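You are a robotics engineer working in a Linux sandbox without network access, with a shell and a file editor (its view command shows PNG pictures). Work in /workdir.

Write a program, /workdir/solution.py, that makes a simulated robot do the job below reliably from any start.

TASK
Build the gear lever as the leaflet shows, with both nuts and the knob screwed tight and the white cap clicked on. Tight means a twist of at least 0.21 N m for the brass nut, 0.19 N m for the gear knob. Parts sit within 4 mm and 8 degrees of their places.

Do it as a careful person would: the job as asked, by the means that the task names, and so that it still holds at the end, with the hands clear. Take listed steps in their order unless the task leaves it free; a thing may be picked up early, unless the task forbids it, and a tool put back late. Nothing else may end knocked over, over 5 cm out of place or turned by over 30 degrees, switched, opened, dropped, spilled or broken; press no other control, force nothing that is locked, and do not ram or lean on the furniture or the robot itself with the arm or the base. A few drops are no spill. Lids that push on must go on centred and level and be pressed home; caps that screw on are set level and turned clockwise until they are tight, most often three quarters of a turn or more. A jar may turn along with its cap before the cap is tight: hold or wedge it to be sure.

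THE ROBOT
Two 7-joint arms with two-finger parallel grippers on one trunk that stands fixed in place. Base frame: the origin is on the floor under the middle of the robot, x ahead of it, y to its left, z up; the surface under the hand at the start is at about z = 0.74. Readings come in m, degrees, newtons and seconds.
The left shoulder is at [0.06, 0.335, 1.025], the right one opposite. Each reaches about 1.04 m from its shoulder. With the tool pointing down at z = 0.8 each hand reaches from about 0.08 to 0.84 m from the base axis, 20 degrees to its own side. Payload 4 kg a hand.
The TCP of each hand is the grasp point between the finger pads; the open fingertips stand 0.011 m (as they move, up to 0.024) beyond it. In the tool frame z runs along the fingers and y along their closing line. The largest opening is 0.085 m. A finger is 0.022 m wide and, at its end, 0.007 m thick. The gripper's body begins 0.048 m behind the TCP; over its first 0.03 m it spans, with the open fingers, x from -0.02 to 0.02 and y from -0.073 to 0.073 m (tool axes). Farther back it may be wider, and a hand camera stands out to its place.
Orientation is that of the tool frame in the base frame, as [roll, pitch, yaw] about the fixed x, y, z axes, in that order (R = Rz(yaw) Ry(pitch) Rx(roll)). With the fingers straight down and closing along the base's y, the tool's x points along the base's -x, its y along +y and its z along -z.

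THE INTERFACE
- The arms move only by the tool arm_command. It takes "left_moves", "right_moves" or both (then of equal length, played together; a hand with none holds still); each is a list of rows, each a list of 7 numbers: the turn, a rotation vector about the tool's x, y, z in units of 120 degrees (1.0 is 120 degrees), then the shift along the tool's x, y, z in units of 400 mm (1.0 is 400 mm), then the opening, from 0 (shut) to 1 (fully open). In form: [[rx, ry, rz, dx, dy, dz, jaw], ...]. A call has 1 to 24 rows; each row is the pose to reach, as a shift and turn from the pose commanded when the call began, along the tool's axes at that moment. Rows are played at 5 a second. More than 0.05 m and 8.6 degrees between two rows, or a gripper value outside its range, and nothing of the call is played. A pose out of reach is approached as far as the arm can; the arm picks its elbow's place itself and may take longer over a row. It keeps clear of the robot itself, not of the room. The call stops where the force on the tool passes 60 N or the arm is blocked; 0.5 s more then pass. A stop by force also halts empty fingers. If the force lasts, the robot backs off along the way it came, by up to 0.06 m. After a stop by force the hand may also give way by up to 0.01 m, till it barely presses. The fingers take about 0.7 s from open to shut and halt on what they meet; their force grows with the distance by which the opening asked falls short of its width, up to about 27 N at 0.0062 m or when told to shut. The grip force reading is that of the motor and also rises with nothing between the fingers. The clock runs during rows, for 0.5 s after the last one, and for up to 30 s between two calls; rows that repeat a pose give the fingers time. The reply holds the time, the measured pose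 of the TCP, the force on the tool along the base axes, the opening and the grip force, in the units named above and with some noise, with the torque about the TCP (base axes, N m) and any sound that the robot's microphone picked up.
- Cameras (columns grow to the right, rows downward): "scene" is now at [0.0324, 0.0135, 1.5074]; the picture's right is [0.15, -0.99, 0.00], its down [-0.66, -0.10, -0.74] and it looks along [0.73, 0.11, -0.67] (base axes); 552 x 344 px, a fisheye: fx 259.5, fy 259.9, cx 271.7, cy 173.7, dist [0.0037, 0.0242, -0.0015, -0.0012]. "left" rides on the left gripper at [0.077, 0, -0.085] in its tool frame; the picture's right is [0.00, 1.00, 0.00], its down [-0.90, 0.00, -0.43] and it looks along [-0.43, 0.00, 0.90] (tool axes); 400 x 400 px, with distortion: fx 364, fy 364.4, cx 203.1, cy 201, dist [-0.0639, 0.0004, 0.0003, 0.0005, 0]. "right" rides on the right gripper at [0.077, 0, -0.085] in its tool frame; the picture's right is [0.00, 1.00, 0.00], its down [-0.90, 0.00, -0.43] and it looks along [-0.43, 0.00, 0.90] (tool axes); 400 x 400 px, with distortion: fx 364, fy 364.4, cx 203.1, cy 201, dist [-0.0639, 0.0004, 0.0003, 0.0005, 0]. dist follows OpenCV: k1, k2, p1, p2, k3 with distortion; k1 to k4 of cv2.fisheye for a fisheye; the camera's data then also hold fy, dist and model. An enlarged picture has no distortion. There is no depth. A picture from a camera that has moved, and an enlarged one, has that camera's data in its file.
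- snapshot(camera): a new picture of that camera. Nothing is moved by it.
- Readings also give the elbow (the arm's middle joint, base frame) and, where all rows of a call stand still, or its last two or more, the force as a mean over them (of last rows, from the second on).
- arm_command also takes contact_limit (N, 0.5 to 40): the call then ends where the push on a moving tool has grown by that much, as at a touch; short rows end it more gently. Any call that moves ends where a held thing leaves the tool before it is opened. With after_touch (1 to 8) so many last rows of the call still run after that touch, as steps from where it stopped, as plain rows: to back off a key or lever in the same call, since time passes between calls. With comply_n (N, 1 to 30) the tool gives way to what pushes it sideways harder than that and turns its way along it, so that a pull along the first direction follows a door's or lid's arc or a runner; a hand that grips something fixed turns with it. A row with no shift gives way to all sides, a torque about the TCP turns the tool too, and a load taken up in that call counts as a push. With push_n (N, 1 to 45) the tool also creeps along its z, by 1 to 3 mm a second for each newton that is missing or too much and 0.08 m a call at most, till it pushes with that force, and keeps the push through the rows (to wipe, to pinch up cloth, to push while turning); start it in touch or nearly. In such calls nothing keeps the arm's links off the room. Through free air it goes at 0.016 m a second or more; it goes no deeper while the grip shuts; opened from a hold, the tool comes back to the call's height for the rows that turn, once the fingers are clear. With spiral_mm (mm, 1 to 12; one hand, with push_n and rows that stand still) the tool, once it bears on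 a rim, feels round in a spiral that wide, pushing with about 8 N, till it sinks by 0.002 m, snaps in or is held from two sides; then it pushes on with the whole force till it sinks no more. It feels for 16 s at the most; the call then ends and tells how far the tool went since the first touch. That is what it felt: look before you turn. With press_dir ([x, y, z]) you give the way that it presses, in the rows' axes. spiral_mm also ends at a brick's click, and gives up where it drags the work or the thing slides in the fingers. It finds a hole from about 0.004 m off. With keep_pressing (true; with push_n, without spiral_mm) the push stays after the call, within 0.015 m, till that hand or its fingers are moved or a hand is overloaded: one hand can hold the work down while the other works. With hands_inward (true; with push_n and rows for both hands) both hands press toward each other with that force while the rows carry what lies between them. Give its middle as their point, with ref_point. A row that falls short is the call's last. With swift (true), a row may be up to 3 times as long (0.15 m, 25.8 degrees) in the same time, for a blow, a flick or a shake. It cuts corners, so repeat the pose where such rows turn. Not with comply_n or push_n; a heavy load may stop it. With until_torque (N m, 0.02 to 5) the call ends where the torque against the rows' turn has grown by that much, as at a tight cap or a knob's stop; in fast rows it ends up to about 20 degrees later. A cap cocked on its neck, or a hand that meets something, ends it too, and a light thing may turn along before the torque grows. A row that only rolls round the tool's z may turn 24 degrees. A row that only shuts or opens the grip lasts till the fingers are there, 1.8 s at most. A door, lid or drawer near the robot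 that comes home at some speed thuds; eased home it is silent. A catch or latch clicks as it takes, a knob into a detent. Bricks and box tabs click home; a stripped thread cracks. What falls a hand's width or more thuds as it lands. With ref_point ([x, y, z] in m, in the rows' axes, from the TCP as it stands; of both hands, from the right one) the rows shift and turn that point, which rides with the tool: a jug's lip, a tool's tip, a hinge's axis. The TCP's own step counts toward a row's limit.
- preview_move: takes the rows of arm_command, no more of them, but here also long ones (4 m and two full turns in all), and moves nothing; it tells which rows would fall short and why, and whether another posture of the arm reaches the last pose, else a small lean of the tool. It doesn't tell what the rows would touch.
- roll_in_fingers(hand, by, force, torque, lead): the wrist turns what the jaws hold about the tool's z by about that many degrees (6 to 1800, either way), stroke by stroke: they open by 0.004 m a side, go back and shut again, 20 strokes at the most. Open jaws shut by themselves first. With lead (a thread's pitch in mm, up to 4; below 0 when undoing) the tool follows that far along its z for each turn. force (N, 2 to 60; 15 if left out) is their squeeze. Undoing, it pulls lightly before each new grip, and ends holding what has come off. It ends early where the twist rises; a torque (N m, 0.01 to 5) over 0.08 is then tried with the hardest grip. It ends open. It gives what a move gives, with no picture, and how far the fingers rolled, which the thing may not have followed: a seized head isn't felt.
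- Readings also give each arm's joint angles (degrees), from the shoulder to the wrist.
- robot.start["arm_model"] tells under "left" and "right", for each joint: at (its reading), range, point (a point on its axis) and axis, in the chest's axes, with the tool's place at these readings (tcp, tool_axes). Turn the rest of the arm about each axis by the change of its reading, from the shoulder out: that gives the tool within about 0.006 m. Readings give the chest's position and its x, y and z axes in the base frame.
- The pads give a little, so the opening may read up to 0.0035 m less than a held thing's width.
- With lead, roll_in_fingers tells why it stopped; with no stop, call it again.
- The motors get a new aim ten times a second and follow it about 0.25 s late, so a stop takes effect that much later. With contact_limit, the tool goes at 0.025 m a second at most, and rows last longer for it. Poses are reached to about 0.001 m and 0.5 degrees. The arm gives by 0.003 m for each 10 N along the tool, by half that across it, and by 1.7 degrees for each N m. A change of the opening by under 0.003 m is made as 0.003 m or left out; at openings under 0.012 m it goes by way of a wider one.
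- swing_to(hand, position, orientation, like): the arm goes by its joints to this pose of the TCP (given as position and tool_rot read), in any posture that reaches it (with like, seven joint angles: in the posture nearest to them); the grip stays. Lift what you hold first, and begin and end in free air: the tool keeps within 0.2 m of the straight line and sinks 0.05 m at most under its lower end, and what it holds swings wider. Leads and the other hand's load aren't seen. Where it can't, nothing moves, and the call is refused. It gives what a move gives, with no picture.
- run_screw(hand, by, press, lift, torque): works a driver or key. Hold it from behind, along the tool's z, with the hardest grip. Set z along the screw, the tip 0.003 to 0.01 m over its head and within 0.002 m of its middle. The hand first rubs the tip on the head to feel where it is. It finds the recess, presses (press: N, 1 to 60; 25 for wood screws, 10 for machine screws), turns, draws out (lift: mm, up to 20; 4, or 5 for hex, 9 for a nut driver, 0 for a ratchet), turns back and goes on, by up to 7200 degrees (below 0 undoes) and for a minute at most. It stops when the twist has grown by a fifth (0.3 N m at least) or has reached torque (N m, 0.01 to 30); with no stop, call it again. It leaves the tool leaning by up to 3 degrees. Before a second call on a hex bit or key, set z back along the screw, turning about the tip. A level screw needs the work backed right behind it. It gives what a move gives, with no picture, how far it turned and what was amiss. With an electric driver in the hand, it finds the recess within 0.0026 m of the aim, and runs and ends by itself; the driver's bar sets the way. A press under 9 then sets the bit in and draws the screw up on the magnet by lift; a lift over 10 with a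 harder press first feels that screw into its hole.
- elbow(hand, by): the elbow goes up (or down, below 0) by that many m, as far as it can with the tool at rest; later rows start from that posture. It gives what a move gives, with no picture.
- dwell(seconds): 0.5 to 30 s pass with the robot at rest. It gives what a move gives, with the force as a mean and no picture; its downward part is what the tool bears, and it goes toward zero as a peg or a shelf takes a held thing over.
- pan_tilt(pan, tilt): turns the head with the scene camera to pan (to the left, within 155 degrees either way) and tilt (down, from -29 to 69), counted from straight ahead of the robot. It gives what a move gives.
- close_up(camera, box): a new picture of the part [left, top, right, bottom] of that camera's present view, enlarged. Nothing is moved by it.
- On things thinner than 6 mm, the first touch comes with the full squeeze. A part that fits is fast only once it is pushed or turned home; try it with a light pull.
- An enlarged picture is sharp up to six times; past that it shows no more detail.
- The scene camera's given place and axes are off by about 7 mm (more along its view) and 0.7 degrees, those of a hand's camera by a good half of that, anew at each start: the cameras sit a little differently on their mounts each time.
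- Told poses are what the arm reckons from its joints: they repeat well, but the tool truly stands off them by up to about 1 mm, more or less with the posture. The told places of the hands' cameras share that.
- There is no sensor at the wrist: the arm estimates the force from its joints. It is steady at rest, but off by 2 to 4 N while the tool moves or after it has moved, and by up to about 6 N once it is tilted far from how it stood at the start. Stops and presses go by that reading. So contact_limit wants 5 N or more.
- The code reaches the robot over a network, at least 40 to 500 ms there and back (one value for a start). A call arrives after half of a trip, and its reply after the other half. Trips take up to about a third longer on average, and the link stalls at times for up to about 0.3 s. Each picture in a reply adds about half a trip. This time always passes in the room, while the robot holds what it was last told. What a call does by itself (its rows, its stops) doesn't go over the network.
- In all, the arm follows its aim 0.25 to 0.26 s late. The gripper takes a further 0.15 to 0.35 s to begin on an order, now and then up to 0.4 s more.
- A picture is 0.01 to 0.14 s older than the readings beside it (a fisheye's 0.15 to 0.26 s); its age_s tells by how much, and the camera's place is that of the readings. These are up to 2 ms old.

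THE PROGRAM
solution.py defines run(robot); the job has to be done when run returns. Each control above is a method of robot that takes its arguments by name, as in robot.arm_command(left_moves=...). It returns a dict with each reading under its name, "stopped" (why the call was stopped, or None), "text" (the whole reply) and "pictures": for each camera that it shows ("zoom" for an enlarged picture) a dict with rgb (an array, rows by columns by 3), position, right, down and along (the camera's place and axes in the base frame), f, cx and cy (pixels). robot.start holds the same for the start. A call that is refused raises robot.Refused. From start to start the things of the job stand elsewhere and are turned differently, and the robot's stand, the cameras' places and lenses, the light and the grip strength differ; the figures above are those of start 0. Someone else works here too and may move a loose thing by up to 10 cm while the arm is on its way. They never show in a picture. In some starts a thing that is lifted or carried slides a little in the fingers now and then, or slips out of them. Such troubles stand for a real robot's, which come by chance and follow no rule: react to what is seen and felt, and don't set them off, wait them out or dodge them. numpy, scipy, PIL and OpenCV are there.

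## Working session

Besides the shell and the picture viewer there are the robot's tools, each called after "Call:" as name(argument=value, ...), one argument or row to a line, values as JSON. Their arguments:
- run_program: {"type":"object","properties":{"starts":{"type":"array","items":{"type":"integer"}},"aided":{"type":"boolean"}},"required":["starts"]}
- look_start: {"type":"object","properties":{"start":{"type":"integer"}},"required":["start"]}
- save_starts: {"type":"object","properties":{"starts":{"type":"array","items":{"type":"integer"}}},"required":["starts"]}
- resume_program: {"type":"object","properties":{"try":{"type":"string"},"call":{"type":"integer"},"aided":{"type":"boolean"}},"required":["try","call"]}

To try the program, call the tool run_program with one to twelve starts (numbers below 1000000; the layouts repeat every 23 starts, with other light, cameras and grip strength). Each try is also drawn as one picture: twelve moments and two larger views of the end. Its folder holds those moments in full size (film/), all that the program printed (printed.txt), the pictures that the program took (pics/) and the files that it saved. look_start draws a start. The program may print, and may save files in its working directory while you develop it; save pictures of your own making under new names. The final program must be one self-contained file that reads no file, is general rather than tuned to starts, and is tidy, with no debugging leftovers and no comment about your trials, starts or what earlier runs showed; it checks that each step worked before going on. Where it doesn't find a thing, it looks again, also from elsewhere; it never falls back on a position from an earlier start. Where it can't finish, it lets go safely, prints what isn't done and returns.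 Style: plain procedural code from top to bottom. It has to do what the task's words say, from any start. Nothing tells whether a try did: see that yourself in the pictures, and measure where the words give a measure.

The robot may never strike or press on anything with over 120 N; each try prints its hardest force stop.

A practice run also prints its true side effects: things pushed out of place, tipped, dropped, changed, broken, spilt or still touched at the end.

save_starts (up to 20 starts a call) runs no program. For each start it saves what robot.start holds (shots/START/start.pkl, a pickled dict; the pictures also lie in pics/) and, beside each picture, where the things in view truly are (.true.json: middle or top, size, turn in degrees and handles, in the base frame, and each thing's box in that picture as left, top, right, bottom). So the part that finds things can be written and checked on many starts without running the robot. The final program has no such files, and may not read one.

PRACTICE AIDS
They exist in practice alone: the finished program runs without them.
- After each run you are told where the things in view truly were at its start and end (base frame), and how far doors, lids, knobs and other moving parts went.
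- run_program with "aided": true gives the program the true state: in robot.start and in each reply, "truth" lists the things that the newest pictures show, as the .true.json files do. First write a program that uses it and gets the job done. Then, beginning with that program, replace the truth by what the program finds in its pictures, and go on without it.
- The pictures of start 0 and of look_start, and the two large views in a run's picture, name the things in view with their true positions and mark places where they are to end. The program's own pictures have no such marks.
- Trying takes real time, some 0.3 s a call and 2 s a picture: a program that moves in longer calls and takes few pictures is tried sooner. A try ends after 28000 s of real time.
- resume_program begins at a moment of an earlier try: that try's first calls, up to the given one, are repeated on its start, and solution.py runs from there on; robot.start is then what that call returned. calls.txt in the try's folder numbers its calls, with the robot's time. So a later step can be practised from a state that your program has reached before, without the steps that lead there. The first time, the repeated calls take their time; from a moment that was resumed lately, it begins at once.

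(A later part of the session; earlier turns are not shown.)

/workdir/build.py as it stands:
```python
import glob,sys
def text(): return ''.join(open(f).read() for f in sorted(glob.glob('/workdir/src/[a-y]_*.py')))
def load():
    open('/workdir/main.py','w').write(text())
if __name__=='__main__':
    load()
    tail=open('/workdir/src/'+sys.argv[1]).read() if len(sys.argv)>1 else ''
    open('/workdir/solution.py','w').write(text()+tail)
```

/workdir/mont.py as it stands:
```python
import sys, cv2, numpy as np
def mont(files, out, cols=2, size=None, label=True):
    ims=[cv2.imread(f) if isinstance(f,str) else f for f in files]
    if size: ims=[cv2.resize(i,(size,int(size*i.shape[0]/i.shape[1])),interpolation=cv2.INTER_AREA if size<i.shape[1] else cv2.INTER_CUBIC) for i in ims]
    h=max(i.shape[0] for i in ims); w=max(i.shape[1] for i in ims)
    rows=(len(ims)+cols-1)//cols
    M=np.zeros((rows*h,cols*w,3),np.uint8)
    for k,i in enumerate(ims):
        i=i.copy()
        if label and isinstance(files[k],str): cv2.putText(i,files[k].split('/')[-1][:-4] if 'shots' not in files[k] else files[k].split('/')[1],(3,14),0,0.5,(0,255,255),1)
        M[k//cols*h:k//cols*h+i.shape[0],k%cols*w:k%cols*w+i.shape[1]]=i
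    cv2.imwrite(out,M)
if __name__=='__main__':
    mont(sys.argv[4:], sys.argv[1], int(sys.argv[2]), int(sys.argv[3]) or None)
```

```bash
cd /workdir; cat src/i_job.py src/z_dev.py
```

```text
# ---------------------------------------------------------------- knowing where things are

def get_bearings(nearer):
    """Finds the housing with each hand and calibrates its camera on it; then finds all other things."""
    views = []
    for hand in SIDE:
        own = survey(hand, nearer)
        S['gains'][hand] = colour_gains(own)
        find_fixtures(['housing'], own)
        if 'housing' not in S['fixtures']:
            raise RuntimeError('the housing is not to be seen')
        calibrate(hand)
        views += own
    take_stock(views, [step.name for step in STEPS])


def take_stock(views, wanted):
    """Finds the large things that are not known yet, and the wanted parts."""
    find_fixtures(['housing', 'board', 'board', 'tray', 'leaflet', 'shirts'], views)
    for name, pose in S['fixtures'].items():
        explain(views, name, pose, 0.0015 if 'board' in name else 0.004)
    S['parts'] = find_parts(wanted, free_spots((0.26, -0.7), (0.95, 0.65)), views)


def search(nearer, spare=()):
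    """Looks over the whole table anew. spare: parts of which more candidates are wanted than there are."""
    views = [view for hand in SIDE for view in survey(hand, nearer)]
    before, S['fixtures'] = S['fixtures'], {}
    wanted = [step.name for step in STEPS if step not in S['built']]
    for name, _ in S['held'].values():
        wanted.remove(name)
    take_stock(views, wanted + list(spare))
    S['fixtures'] = before | S['fixtures']
    if S['fixtures']['housing'][:3, 0] @ before['housing'][:3, 0] < 0:
        S['fixtures']['housing'] = S['fixtures']['housing'] @ turn('z', 180)


def locate(name):
    """A loose part of this kind with its pose from close by. If none is where it was, the table is searched again."""
    for round_, (enough, nearer) in enumerate(((0.36, 0.0), (0.3, 0.2), (0.22, 0.06), (0.18, None))):
        for part in [part for part in S['parts'] if part[0] == name]:
            score, pose = refind(part, close_look(part))
            S['parts'] = [other for other in S['parts'] if other is not part]
            if score > enough:
                S['parts'].insert(0, (name, pose))
                return S['parts'][0]
        if nearer is not None:
            search(nearer, [name] * (round_ + 1))
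    raise LookupError(f'the {name} is nowhere to be found')


def note_built(step, foot):
    """Counts a part with the housing from now on."""
    S['built'][step] = foot
    SHAPES['housing'] = SHAPES['bare housing'] + [solid | {'at': solid['at'] + [step.x, 0, foot]}
                                                  for step, foot in S['built'].items() for solid in SHAPES[step.name]]


def surroundings(step, foot, but=()):
    """The solids of the housing and of the other parts in it, in the frame of a step's part."""
    placed_solids = [(solid, 0.0, 0.0) for solid in SHAPES['bare housing']]
    placed_solids += [(solid, other.x, z) for other, z in S['built'].items() if other != step and other.name not in but for solid in SHAPES[other.name]]
    return [solid | {'at': solid['at'] + [x - step.x, 0, z - foot]} for solid, x, z in placed_solids]


def find_housing(hand):
    """Measures the housing's pose with the camera of the hand that is to work on it."""
    pose = S['fixtures']['housing']
    view = look(hand, carried(pose, UP * 0.05), 0.2)
    pose, score = fit(SHAPES['housing'], pose, [view], (5, 5, 0.01, 0.01, 0.01, 3), 4.0)
    if score < 0.3:
        search(0.0)
        raise RuntimeError('the housing was not where it had been')
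    S['fixtures']['housing'] = pose


def aim(hand, step):
    """The pose for a part just put on, in line with the top of its guide; the lever has some play."""
    find_housing(hand)
    place = place_of(step, step.put_on)
    if step.x or step.name == 'plate' or step.clear < 0.1:
        return place
    guide = next(other for other in STEPS if other.name == ('knob' if step.name == 'cap' else 'lever'))
    pose, top = place_of(guide, guide.seated), 2 * middle_of(guide.name)
    view = look(hand, carried(pose, top - UP * 0.01), 0.06)
    pose, _ = fit(body(guide.name), pose, [view], (0.01, 0.01, 0.01, 2, 2, 0.01), 2.5, pivot=UP * (0.045 - guide.seated), others=surroundings(guide, guide.seated))
    return placed(place, np.r_[carried(pose, top)[:2], place[2, 3]])


def sighted(hand, step, foot):
    """How well a part shows at about this height in its place, and how far (m) above that it is."""
    place = place_of(step, foot)
    views = part_views(hand, step.name, place)
    pose, score = fit(body(step.name), place, views, (2, 2, 2, 2, 2, 1), 2.0, pivot=middle_of(step.name), others=surroundings(step, foot))
    return score, (centre(step.name, pose) - centre(step.name, place))[2]


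def check(hand, step, foot):
    """Makes sure by sight that a part sits in its place."""
    score, above = sighted(hand, step, foot)
    if score < 0.15 or abs(above) > 0.004:
        raise RuntimeError(f'the {step.name} does not show in its place')


# ---------------------------------------------------------------- putting parts in

def seating(hand, step):
    """The cost of putting a held part in as it is gripped, and the best turn for that round its axis."""
    grip, heights = inverse(S['held'][hand][1]), relief()
    costs = turn_costs(hand, step, step.put_on, grip, SWEEPS.get(step.name, 0), (padded(heights, 1), padded(heights, 8)))
    costs += np.abs(postures(hand, place_of(step, step.clear) @ TURNS @ grip)[1][:, 6] - joints(hand)[6]) / 200 + 100 * (slant_of(grip) > 40)
    if step.name == 'plate':
        costs[np.arange(len(TURNS)) % 12 > 0] = np.inf
    return costs.min(), TURNS[costs.argmin()]


def downward(hand):
    """Straight down in the tool's axes."""
    return (-tool(hand)[2, :3]).tolist()


def round_axis(pose, axis_point, degrees):
    """A pose turned clockwise round the vertical through a point."""
    return shift(axis_point) @ turn('z', -degrees) @ shift(-axis_point) @ pose


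def turn_held(hand, degrees, **options):
    """Turns a held part clockwise round its own axis."""
    start = tool(hand)
    foot = (start @ S['held'][hand][1])[:3, 3]
    return play(hand, [round_axis(start, foot, degrees * (i + 1) / np.ceil(degrees / 8)) for i in range(int(np.ceil(degrees / 8)))], **options)


def find_slot(hand):
    """Turns the lever under a light push till its tang drops into the slot."""
    for _ in range(SWEEPS['lever'] // 39):
        turn_held(hand, 39, push_n=6, press_dir=downward(hand))
        if (tool(hand) @ S['held'][hand][1])[2, 3] < TABLE + 0.031:
            break


def lower(hand, step, goal):
    """Lowers a held part till the tool is as low as the goal; where it catches, it is felt into its opening."""
    for attempt in range(4):
        short = feel(hand, shift(0, 0, goal[2, 3] - tool(hand)[2, 3]) @ tool(hand))
        if short < 0.0035:
            return True
        if step.name == 'lever' and attempt == 0:
            find_slot(hand)
        elif attempt < 3:
            command(hand, [row(hand)] * 2, push_n=10, spiral_mm=4, press_dir=downward(hand))
    return False


def put_in(hand, step, spin):
    """Carries a held part over its place, lines it up, lowers it, lets go and looks at it."""
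    name, heights = step.name, relief()
    station = lookout(place_of(step, step.clear) @ spin @ inverse(S['held'][hand][1]))
    station = shift(0, 0, max(0.0, intrusion(padded(heights, 10), [station], hand_points(hand))[0])) @ station
    travel(hand, within_reach(hand, station))
    measure_grip(hand)
    goal = aim(hand, step) @ spin @ inverse(S['held'][hand][1])
    above = shift(0, 0, step.clear - step.put_on) @ goal
    glide(hand, within_reach(hand, placed(above, np.r_[above[:2, 3], max(tool(hand)[2, 3], above[2, 3])])), 0.02)
    settle(hand, above)
    lowest = np.clip(intrusion(padded(relief(), 3), [goal], open_points(name, 0.005))[0], -0.001, step.slide)
    if not lower(hand, step, shift(0, 0, lowest) @ goal):
        rise(hand, above[2, 3] - tool(hand)[2, 3])
        raise RuntimeError(f'the {name} does not go in')
    if name in ('nut', 'knob'):
        turn_held(hand, SWEEPS[name])
    let_go(hand)
    note_built(step, step.put_on)
    rise(hand, max(0.03, above[2, 3] - tool(hand)[2, 3] + 0.015))
    check(hand, step, step.put_on)


def fit_part(step):
    """Fetches a step's part, grips it anew or passes it on till a hand can put it in, and puts it in."""
    for _ in range(8):
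        if not S['held']:
            pick_up(locate(step.name), step)
        hand, = S['held']
        measure_grip(hand)
        cost, spin = seating(hand, step)
        other_way = detour(step.name, inverse(S['held'][hand][1]))
        if cost < min(other_way + 6, 100):
            return put_in(hand, step, spin)
        if other_way < HAND_OVER:
            set_down(hand)
        else:
            hand_over(hand, step)
    raise RuntimeError(f'no grip on the {step.name} serves to put it in')


# ---------------------------------------------------------------- screwing and pressing

def go_to_work(step, choices, opening):
    """Brings the handier hand down to a part in its place. choices: (cost, grip, sweep). Gives hand, sweep and tool pose."""
    heights = relief()
    rooms = padded(heights, 3), padded(heights, 8)
    offers = [(cost + turn_cost, hand, spin @ grip, sweep) for cost, grip, sweep in choices for hand in SIDE
              for spin, turn_cost in zip(TURNS, turn_costs(hand, step, step.seated, grip, sweep, rooms))]
    cost, hand, grip, sweep = min(offers, key=lambda offer: offer[0])
    if cost > 100:
        raise RuntimeError(f'no hand reaches the {step.name}')
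    S['opening'][hand] = opening
    height = step.put_on + 2 * middle_of(step.name)[2] + 0.012 - carried(grip, UP * fingertip(opening))[2]
    travel(hand, within_reach(hand, shift(0, 0, 0.015) @ place_of(step, height) @ grip))
    find_housing(hand)
    settle(hand, place_of(step, height) @ grip)
    return hand, sweep, place_of(step, step.seated) @ grip


def stroke(hand, start, axis_point, sweep):
    """Rows that turn the tool from a pose clockwise round a vertical axis, or back."""
    if lean(-start[:3, 2]) < 2:
        return [row(hand, turn('z', sweep * share)) for share in np.linspace(0, 1, abs(sweep) // 24 + 2)[1:]]
    return [row(hand, inverse(start) @ round_axis(start, axis_point, sweep * share)) for share in np.linspace(0, 1, abs(sweep) // 8 + 2)[1:]]


def tighten(step):
    """Screws a part down stroke by stroke till the twist at the strokes' ends says that it is tight."""
    across = BANDS[step.name][2]
    choices = [(cost + 270 / sweep, grip, sweep) for cost, grip in grips(step.name) if slant_of(grip) < 35
               for sweep in (90, 180)[:1 + (slant_of(grip) < 2)]]
    hand, sweep, start = go_to_work(step, choices, across + 0.009)
    if feel(hand, start) > 0.003:
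        rise(hand, 0.04)
        raise RuntimeError(f'the fingers do not get round the {step.name}')
    axis_point, twists = place_of(step, 0)[:3, 3], []
    while len(twists) < 3 or np.mean(twists[-3:]) < TIGHT[step.name] or min(twists[-3:]) < 0.5 * TIGHT[step.name]:
        if len(twists) * sweep > 9 * 360:
            break
        rows = [row(hand, opening=SQUEEZE[step.name])] + stroke(hand, start, axis_point, sweep)
        command(hand, rows + rows[-1:])
        gripped, twist = holds(hand, step.name), S['now'][hand + '_torque'][2]
        jaws(hand, across + 0.009)
        twists.append((twist - S['now'][hand + '_torque'][2]) * gripped)
        command(hand, stroke(hand, round_axis(start, axis_point, sweep), axis_point, -sweep))
        if np.linalg.norm((tool(hand) - start)[:3, 3]) > 0.0012 or np.linalg.norm(turn_vector(inverse(start) @ tool(hand))) > 3:
            settle(hand, start)
    rise(hand, 0.05)
    note_built(step, step.seated)
    check(hand, step, step.seated)
    if len(twists) * sweep > 9 * 360:
        raise RuntimeError(f'the {step.name} does not get tight')


def click(step):
    """Presses the cap home with the shut fingertips."""
    top = shift(2 * middle_of(step.name) + UP * 0.006)
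    choices = [(0.0, top @ tool_down(0, slant) @ shift(0, 0, -fingertip(0.0)), 0) for slant in (0, -12, 12, -20, 20)]
    hand, _, goal = go_to_work(step, choices, 0.0)
    feel(hand, shift(0, 0, -0.008) @ goal)
    command(hand, [row(hand)] * 8, push_n=32, press_dir=downward(hand))
    rise(hand, 0.05)
    jaws(hand, 0.06)
    check(hand, step, step.seated)


TIGHT = {'nut': 0.21, 'knob': 0.25}
SQUEEZE = {'nut': 0.0, 'knob': 0.0385}


# ---------------------------------------------------------------- the job

def persist(action, *arguments, attempts=6):
    """Does something, and begins it anew where it goes wrong."""
    for _ in range(attempts):
        try:
            return action(*arguments)
        except RuntimeError as trouble:
            print(f'Trouble: {trouble}.')
            S['held'] = {hand: held for hand, held in S['held'].items() if holds(hand, held[0])}
    raise LookupError('it went wrong again and again')


def begin(robot):
    S.clear()
    SHAPES.update(make_shapes())
    SHAPES['bare housing'] = SHAPES['housing']
    S.update(robot=robot, now=robot.start, fixtures={}, parts=[], built={}, held={}, failed=[], gains={},
             opening={hand: min(FULL_OPENING, robot.start[hand + '_width']) for hand in SIDE}, mount={hand: np.zeros(6) for hand in SIDE})


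def do_step(step):
    persist(fit_part, step)
    if step.name in TIGHT:
        persist(tighten, step, attempts=3)
    if step.name == 'cap':
        persist(click, step, attempts=3)


def run(robot):
    begin(robot)
    get_bearings(0.0)
    for step in STEPS:
        do_step(step)
    for hand in SIDE:
        park(hand)


import pickle,time,sys,os,inspect,traceback
cv2.setNumThreads(1)
NAMES={'lever housing':'housing','gear lever':'lever','cream ball seat':'cream seat','blue ball seat':'blue seat','rubber cushion':'cushion','cover plate':'plate','cover spacer':'spacer','lever boot':'boot','reverse collar':'collar','collar spring':'spring','brass nut':'nut','gear knob':'knob','gate cap':'cap'}
DV={'calls':0,'truth':[],'pic':0,'log':None,'cpu':time.process_time()}
def log(*a):
    if DV['log'] is None: DV['log']=open('log.txt','a')
    print('%4d %4.0f'%(DV['calls'],S['now']['time_s']),*a,file=DV['log'],flush=True)
_print=print
def print(*a,**k):
    _print(*a,**k)
    if 'file' not in k: log('PRINT',*a)
def mm(v,d=1): return '['+' '.join('%.*f'%(d,x) for x in np.ravel(v)*1000)+']'
def true_of(name,point):
    c=[t for t in DV['truth'] if NAMES.get(t['name'])==name]
    return min(c,key=lambda t:np.linalg.norm(np.array(t['centre'])-point)) if c else None
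def vs_truth(name,pose,frame=np.eye(4)):
    c=centre(name,pose); t=true_of(name,c)
    return 'err%s tilt %.1f/%s'%(mm((c-t['centre'])@frame[:3,:3]),lean(pose[:3,2]),t['tilt']) if t else 'tilt %.1f'%lean(pose[:3,2])
def bare(vs): return [{k:v[k] for k in ('hand','rgb','f','centre','told','grippers','distance')} for v in vs]
def wrap(name,after=None,before=None):
    f=globals()[name]
    def g(*a,**k):
        if before: before(*a,**k)
        r=f(*a,**k)
        if after: after(r,*a,**k)
        return r
    globals()[name]=g
def spied(r,control,**a):
    DV['calls']+=1
    if 'truth' in r and r.get('pictures'): DV['truth']=r['truth']
    heard=[l for l in r['text'].split('\n') if any(w in l.lower() for w in ('sound','heard','click','thud','crack','spiral','felt','sank'))]
    if r.get('stopped') or heard or control in('elbow','swing_to') or 'push_n' in a:
        hand='left' if 'left_moves' in a else 'right' if 'right_moves' in a else a.get('hand') or a.get('camera')
        log('   ',control,hand,{k:v for k,v in a.items() if k in('push_n','spiral_mm','contact_limit')},(r.get('stopped') or '')[:200],heard,mm(tool(hand)[:3,3]),r.get(hand+'_contact_force'))
wrap('call',spied)
def fitted(r,solids,pose,views,*a,**k):
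    who=inspect.stack()[2].function
    if who=='<genexpr>': who=inspect.stack()[3].function
    if who not in('measure_grip','take','find_housing','aim','sighted'): return
    name=next((n for n in SHAPES if SHAPES[n][0] is solids[0]),'?'); frame=tool(views[0]['hand']); top=UP*0.152 if who=='aim' and name=='lever' else middle_of(name)*(name!='housing')
    extra=vs_truth(name,r[0],frame) if name!='housing' else ''
    if name=='housing':
        t=true_of(name,r[0][:3,3]); extra='err%s yaw %.1f/%s'%(mm(r[0][:2,3]-t['centre'][:2]),heading(r[0]),t['yaw']) if t else ''
    DV['pic']+=1
    log('  fit%d'%DV['pic'],who,name,'%.2f'%r[1],'moved',mm((carried(r[0],top)-carried(pose,top))@frame[:3,:3]),(turn_vector(r[0]@inverse(pose))@frame[:3,:3]).round(1),extra)
    os.makedirs('fits',exist_ok=True)
    pickle.dump(dict(who=who,name=name,pose=pose,found=r,views=[dict(v,rgb=cv2.imencode('.png',v['rgb'])[1]) for v in bare(views)],tool=frame,mount=S['mount'],gains=S['gains'],built={tuple(k):v for k,v in S['built'].items()},housing=S['fixtures']['housing'],truth=DV['truth']),open('fits/%03d.pkl'%DV['pic'],'wb'))
wrap('fit',fitted)
def refound(r,part,views):
    DV['pic']+=1; os.makedirs('fits',exist_ok=True)
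    log('  fit%d'%DV['pic'],'refind',part[0],'%.2f'%r[0],len(views),'views at',mm(centre(part[0],r[1]),0),'moved',mm(centre(part[0],r[1])-centre(*part),0),vs_truth(part[0],r[1]))
    pickle.dump(dict(who='refind',name=part[0],pose=part[1],found=r[::-1],views=[dict(v,rgb=cv2.imencode('.png',v['rgb'])[1]) for v in bare(views)],mount=S['mount'],gains=S['gains'],fixtures=S['fixtures'],built={tuple(k):v for k,v in S['built'].items()},truth=DV['truth']),open('fits/%03d.pkl'%DV['pic'],'wb'))
wrap('refind',refound)
def stocked(r,views,wanted):
    log('stock',list(S['fixtures']),[(n,mm(centre(n,p),0)) for n,p in S['parts']],'missing',[n for n in set(wanted) if wanted.count(n)>[m for m,_ in S['parts']].count(n)],'cpu %.0f'%time.process_time())
    pickle.dump(dict(views=[dict(v,rgb=cv2.imencode('.png',v['rgb'])[1]) for v in bare(views)],wanted=wanted,mount=S['mount'],gains=S['gains'],fixtures=S['fixtures'],parts=S['parts'],built={tuple(k):v for k,v in S['built'].items()}),open('stock%d.pkl'%DV['calls'],'wb'))
wrap('take_stock',stocked)
wrap('calibrate',lambda r,h:log('calibrated',h,mm(S['mount'][h]),mm(S['fixtures']['housing'][:2,3])))
wrap('take',lambda r,h,n,p,g,c,w:log('  took',n,'w %.1f'%(width(h)*1000),S['now'][h+'_gripper_force'],S['now'][h+'_contact_force']),lambda h,n,p,g,c,w:log(' take',h,n,'slant %.0f lean %.0f tip %.1f clearance %.0f'%(slant_of(g),lean(-(p@g)[:3,2]),carried(g,UP*fingertip(BANDS[n][2]))[2]*1000,c*1000)))
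wrap('feel',lambda r,h,g,*a:log('  feel short %.1f'%(r*1000),'dz %.1f'%((tool(h)-g)[2,3]*1000)))
wrap('seating',lambda r,h,s:log(' seating',h,'%.1f'%r[0]))
for n in('set_down','hand_over','tighten','click','search','find_slot'): wrap(n,None,lambda *a,n=n:log(' '+n))
wrap('lower',lambda r,h,s,g:log('  lowered',r,'foot',mm(carried(inverse(S['fixtures']['housing']),(tool(h)@S['held'][h][1])[:3,3])-[s.x,0,s.put_on]),S['now'][h+'_contact_force']))
def jawed(h,o):
    if inspect.stack()[2].function=='tighten': DV['tw']=S['now'][h+'_torque'][2],width(h)
def jawed2(r,h,o):
    if inspect.stack()[2].function=='tighten': DV.setdefault('tws',[]).append('%.2f'%(DV['tw'][0]-S['now'][h+'_torque'][2]))
wrap('jaws',jawed2,jawed)
def twists(*a):
    if DV.get('tws'): log('  twists',' '.join(DV.pop('tws')),'w',DV['tw'][1])
wrap('note_built',None,twists)
KEEP=('fixtures','parts','held','failed','gains','opening','mount')
def dump(step):
    log('STEP',STEPS.index(step),step.name,'cpu %.0f'%time.process_time())
    pickle.dump({k:S[k] for k in KEEP}|{'built':{STEPS.index(k):v for k,v in S['built'].items()},'step':STEPS.index(step),'calls':DV['calls']},open('state%d.pkl'%STEPS.index(step),'wb'))
wrap('do_step',None,dump)
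_run=run
def run(robot):
    try:
        cfg=eval(open('/workdir/dev.cfg').read())
        if 'last' in cfg: ALL=STEPS[:]; wrap('do_step',None,lambda s:(_ for _ in ()).throw(KeyboardInterrupt()) if ALL.index(s)>cfg['last'] else 0)
        if robot.start['time_s']>1:
            begin(robot); D=pickle.load(open(cfg['resume'],'rb')); S.update({k:D[k] for k in KEEP}); DV['calls']=D['calls']
            for i,z in D['built'].items(): note_built(STEPS[i],z)
            for step in STEPS[D['step']:]: do_step(step)
            for hand in SIDE: park(hand)
        else: _run(robot)
    except KeyboardInterrupt: pass
    except Exception: log(traceback.format_exc()); _print(traceback.format_exc()[-300:])
    log('END cpu %.0f'%time.process_time())
```

```bash
cd /workdir; ls runs runs/003_start0 runs/002* runs/001* 2>/dev/null | head -120; cat dbg.py show.py; ls /tmp/*.png | head -50
```

```text
runs:
001_start0
003_start0
004_start5
005_start7
006_start0
006_start1
006_start10
006_start11
006_start2
006_start3
006_start4
006_start5
006_start6
006_start7
006_start8
006_start9
007_start5
008_start5
009_start5
010_start5
011_start5
012_start5
013_start5
014_start5
015_start5
016_start3
016_start9
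017_start3
018_start0
018_start1
018_start10
018_start5
018_start7
018_start8
019_start0
019_start5
020_start0
021_start0

runs/001_start0:
calls.txt
film
film.png
pics
printed.txt
solution.py

runs/003_start0:
calls.txt
film
film.png
pics
printed.txt
solution.py
import build; build.load()
import pickle,time,glob,sys
from main import *
import main
SHAPES.update(make_shapes())
from mont import mont
NAMES={'lever housing':'housing','gear lever':'lever','cream ball seat':'cream seat','blue ball seat':'blue seat','rubber cushion':'cushion','cover plate':'plate','cover spacer':'spacer','lever boot':'boot','reverse collar':'collar','collar spring':'spring','brass nut':'nut','gear knob':'knob','gate cap':'cap','first yellow parts board':'first board','second yellow parts board':'second board','wash basket':'tray','folded work t-shirt':'shirts','gear lever leaflet':'leaflet'}
def draw(view,solids,pose,img=None,sc=1,col=(0,255,0),others=()):
    if img is None: img=cv2.resize(view['rgb'][:,:,::-1],None,fx=sc,fy=sc,interpolation=cv2.INTER_CUBIC).copy()
    pts,_,rim=seen_contours(view,solids,pose,1,others)
    for (u,v),r in zip((project(view,pts)+0.5)*sc-0.5,rim):
        cv2.circle(img,(int(round(u)),int(round(v))),0 if sc<2 else 1,col if r else (255,0,255),-1)
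    return img
def crop(view,P,size,out=200):
    u=project(view,np.array(P)); d=carried(inverse(camera(view)),np.array(P))[2]; k=out/(view['f']*size/d)
    M=np.array([[k,0,out/2-k*u[0]],[0,k,out/2-k*u[1]]])
    v={kk:vv for kk,vv in view.items() if kk in('hand','told','grippers','distance')}
    v.update(rgb=cv2.warpAffine(view['rgb'],M,(out,out),flags=cv2.INTER_CUBIC),f=view['f']*k,centre=k*view['centre']+M[:,2]); return v
def load_fit(run,n):
    D=pickle.load(open(glob.glob(f'/workdir/runs/{run}*/fits/%03d.pkl'%n)[0],'rb'))
    for v in D['views']: v['rgb']=cv2.imdecode(v['rgb'],1)
    S.update(mount=D['mount'],gains=D['gains'],built={}); SHAPES.setdefault('bare housing',SHAPES['housing']); SHAPES['housing']=SHAPES['bare housing']
    S['fixtures']=D.get('fixtures') or {'housing':D['housing']}
    for k,z in D['built'].items(): note_built(next(s for s in STEPS if s[:2]==k[:2]),z)
    return D
def tile(imgs,cols,size,out='/tmp/s.png'):
    imgs=[cv2.resize(i,(size,size),interpolation=cv2.INTER_AREA if i.shape[0]>size else cv2.INTER_CUBIC) for i in imgs]; imgs+=[imgs[0]*0]*(-len(imgs)%cols)
    cv2.imwrite(out,np.vstack([np.hstack(imgs[i:i+cols]) for i in range(0,len(imgs),cols)]))
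def label(img,t): cv2.putText(img,t,(4,14),0,0.45,(0,0,0),3); cv2.putText(img,t,(4,14),0,0.45,(0,255,255),1); return img
from dbg import *
run=sys.argv[1]; I=[]
for n in sys.argv[2].split(','):
    D=load_fit(run,int(n))
    for v in D['views']:
        im=v['rgb'][:,:,::-1].copy() if 'raw' in sys.argv else draw(v,SHAPES[D['name']],D['found'][0])
        I.append(label(im,'%s %s %s %.2f'%(n,D['who'],D['name'],D['found'][1])))
tile(I,min(4,len(I)),int(sys.argv[3]) if len(sys.argv)>3 else 300)
/tmp/a.png
/tmp/b.png
/tmp/m.png
/tmp/m2.png
/tmp/s.png
```

View /workdir/start0/pics/000_scene.png

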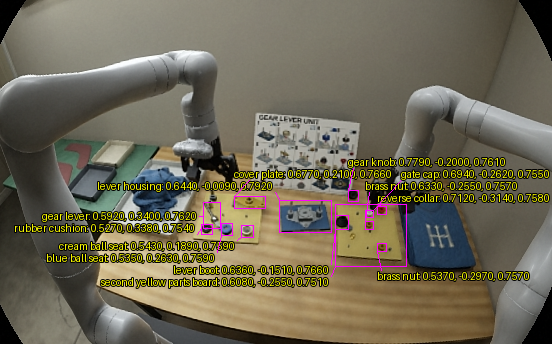

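```bash
cd /workdir; ls runs/001_start0/pics runs/003_start0/pics | head -80; cat runs/001_start0/solution.py | head -40
```

```text
runs/001_start0/pics:
000_left.json
000_left.png
000_right.json
000_right.png
000_scene.json
000_scene.png
001_zoom.json
001_zoom.png
002_zoom.json
002_zoom.png
003_zoom.json
003_zoom.png
004_zoom.json
004_zoom.png
005_zoom.json
005_zoom.png
006_zoom.json
006_zoom.png
007_zoom.json
007_zoom.png
008_zoom.json
008_zoom.png

runs/003_start0/pics:
000_left.json
000_left.png
000_right.json
000_right.png
000_scene.json
000_scene.png
002_left.json
002_left.png
003_zoom.json
003_zoom.png
005_left.json
005_left.png
006_zoom.json
006_zoom.png
008_left.json
008_left.png
009_zoom.json
009_zoom.png
012_left.json
012_left.png
013_zoom.json
013_zoom.png
015_left.json
015_left.png
016_zoom.json
016_zoom.png
018_left.json
018_left.png
019_zoom.json
019_zoom.png
023_right.json
023_right.png
024_zoom.json
024_zoom.png
026_right.json
026_right.png
027_zoom.json
027_zoom.png
030_right.json
030_right.png
031_zoom.json
031_zoom.png
033_right.json
033_right.png
034_zoom.json
034_zoom.png
036_right.json
036_right.png
037_zoom.json
037_zoom.png
040_right.json
040_right.png
041_zoom.json
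041_zoom.png
043_right.json
import numpy as np, cv2
def save(name, p):
    cv2.imwrite(name, cv2.cvtColor(p['rgb'], cv2.COLOR_RGB2BGR))
def run(robot):
    print({k:(type(v)) for k,v in robot.start.items()})
    print(robot.start['text'] if 'text' in robot.start else '')
    print(robot.start['arm_model'])
    for t in robot.start.get('truth', []): print(t)
    r = robot.close_up(camera='scene', box=[248,108,368,200])
    print(r['text']); print({k:v for k,v in r['pictures']['zoom'].items() if k!='rgb'}, r['pictures']['zoom']['rgb'].shape)
    for b in ([250,110,310,155],[305,115,365,160],[250,150,310,195],[305,152,365,197],[275,190,340,240],[195,185,275,250],[330,185,410,270]):
        r = robot.close_up(camera='scene', box=b)
```

```bash
cd /workdir; python3 mont.py /tmp/m.png 2 520 runs/001_start0/pics/00[1245]_zoom.png; cat runs/001_start0/printed.txt | cut -c1-420 | sed -n 1,70p | grep -i -E "cap|knob|lever|housing"
```

```text
{'name': 'lever housing', 'centre': [0.644, -0.009, 0.792], 'size': [0.18, 0.12, 0.104], 'yaw': -79.0, 'tilt': 0, 'foot_top_z': [0.74, 0.844]}
{'name': 'gear lever', 'centre': [0.592, 0.34, 0.762], 'size': [0.03, 0.03, 0.152], 'yaw': 132.0, 'tilt': 95, 'foot_top_z': [0.74, 0.783]}
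{'name': 'lever boot', 'centre': [0.636, -0.151, 0.766], 'size': [0.048, 0.048, 0.032], 'yaw': 83.0, 'tilt': 0, 'foot_top_z': [0.75, 0.782]}
{'name': 'gear knob', 'centre': [0.779, -0.2, 0.761], 'size': [0.043, 0.043, 0.04], 'yaw': -86.0, 'tilt': 133, 'foot_top_z': [0.729, 0.793]}
{'name': 'gate cap', 'centre': [0.694, -0.262, 0.755], 'size': [0.03, 0.03, 0.011], 'yaw': -62.0, 'tilt': 0, 'foot_top_z': [0.75, 0.761]}
```

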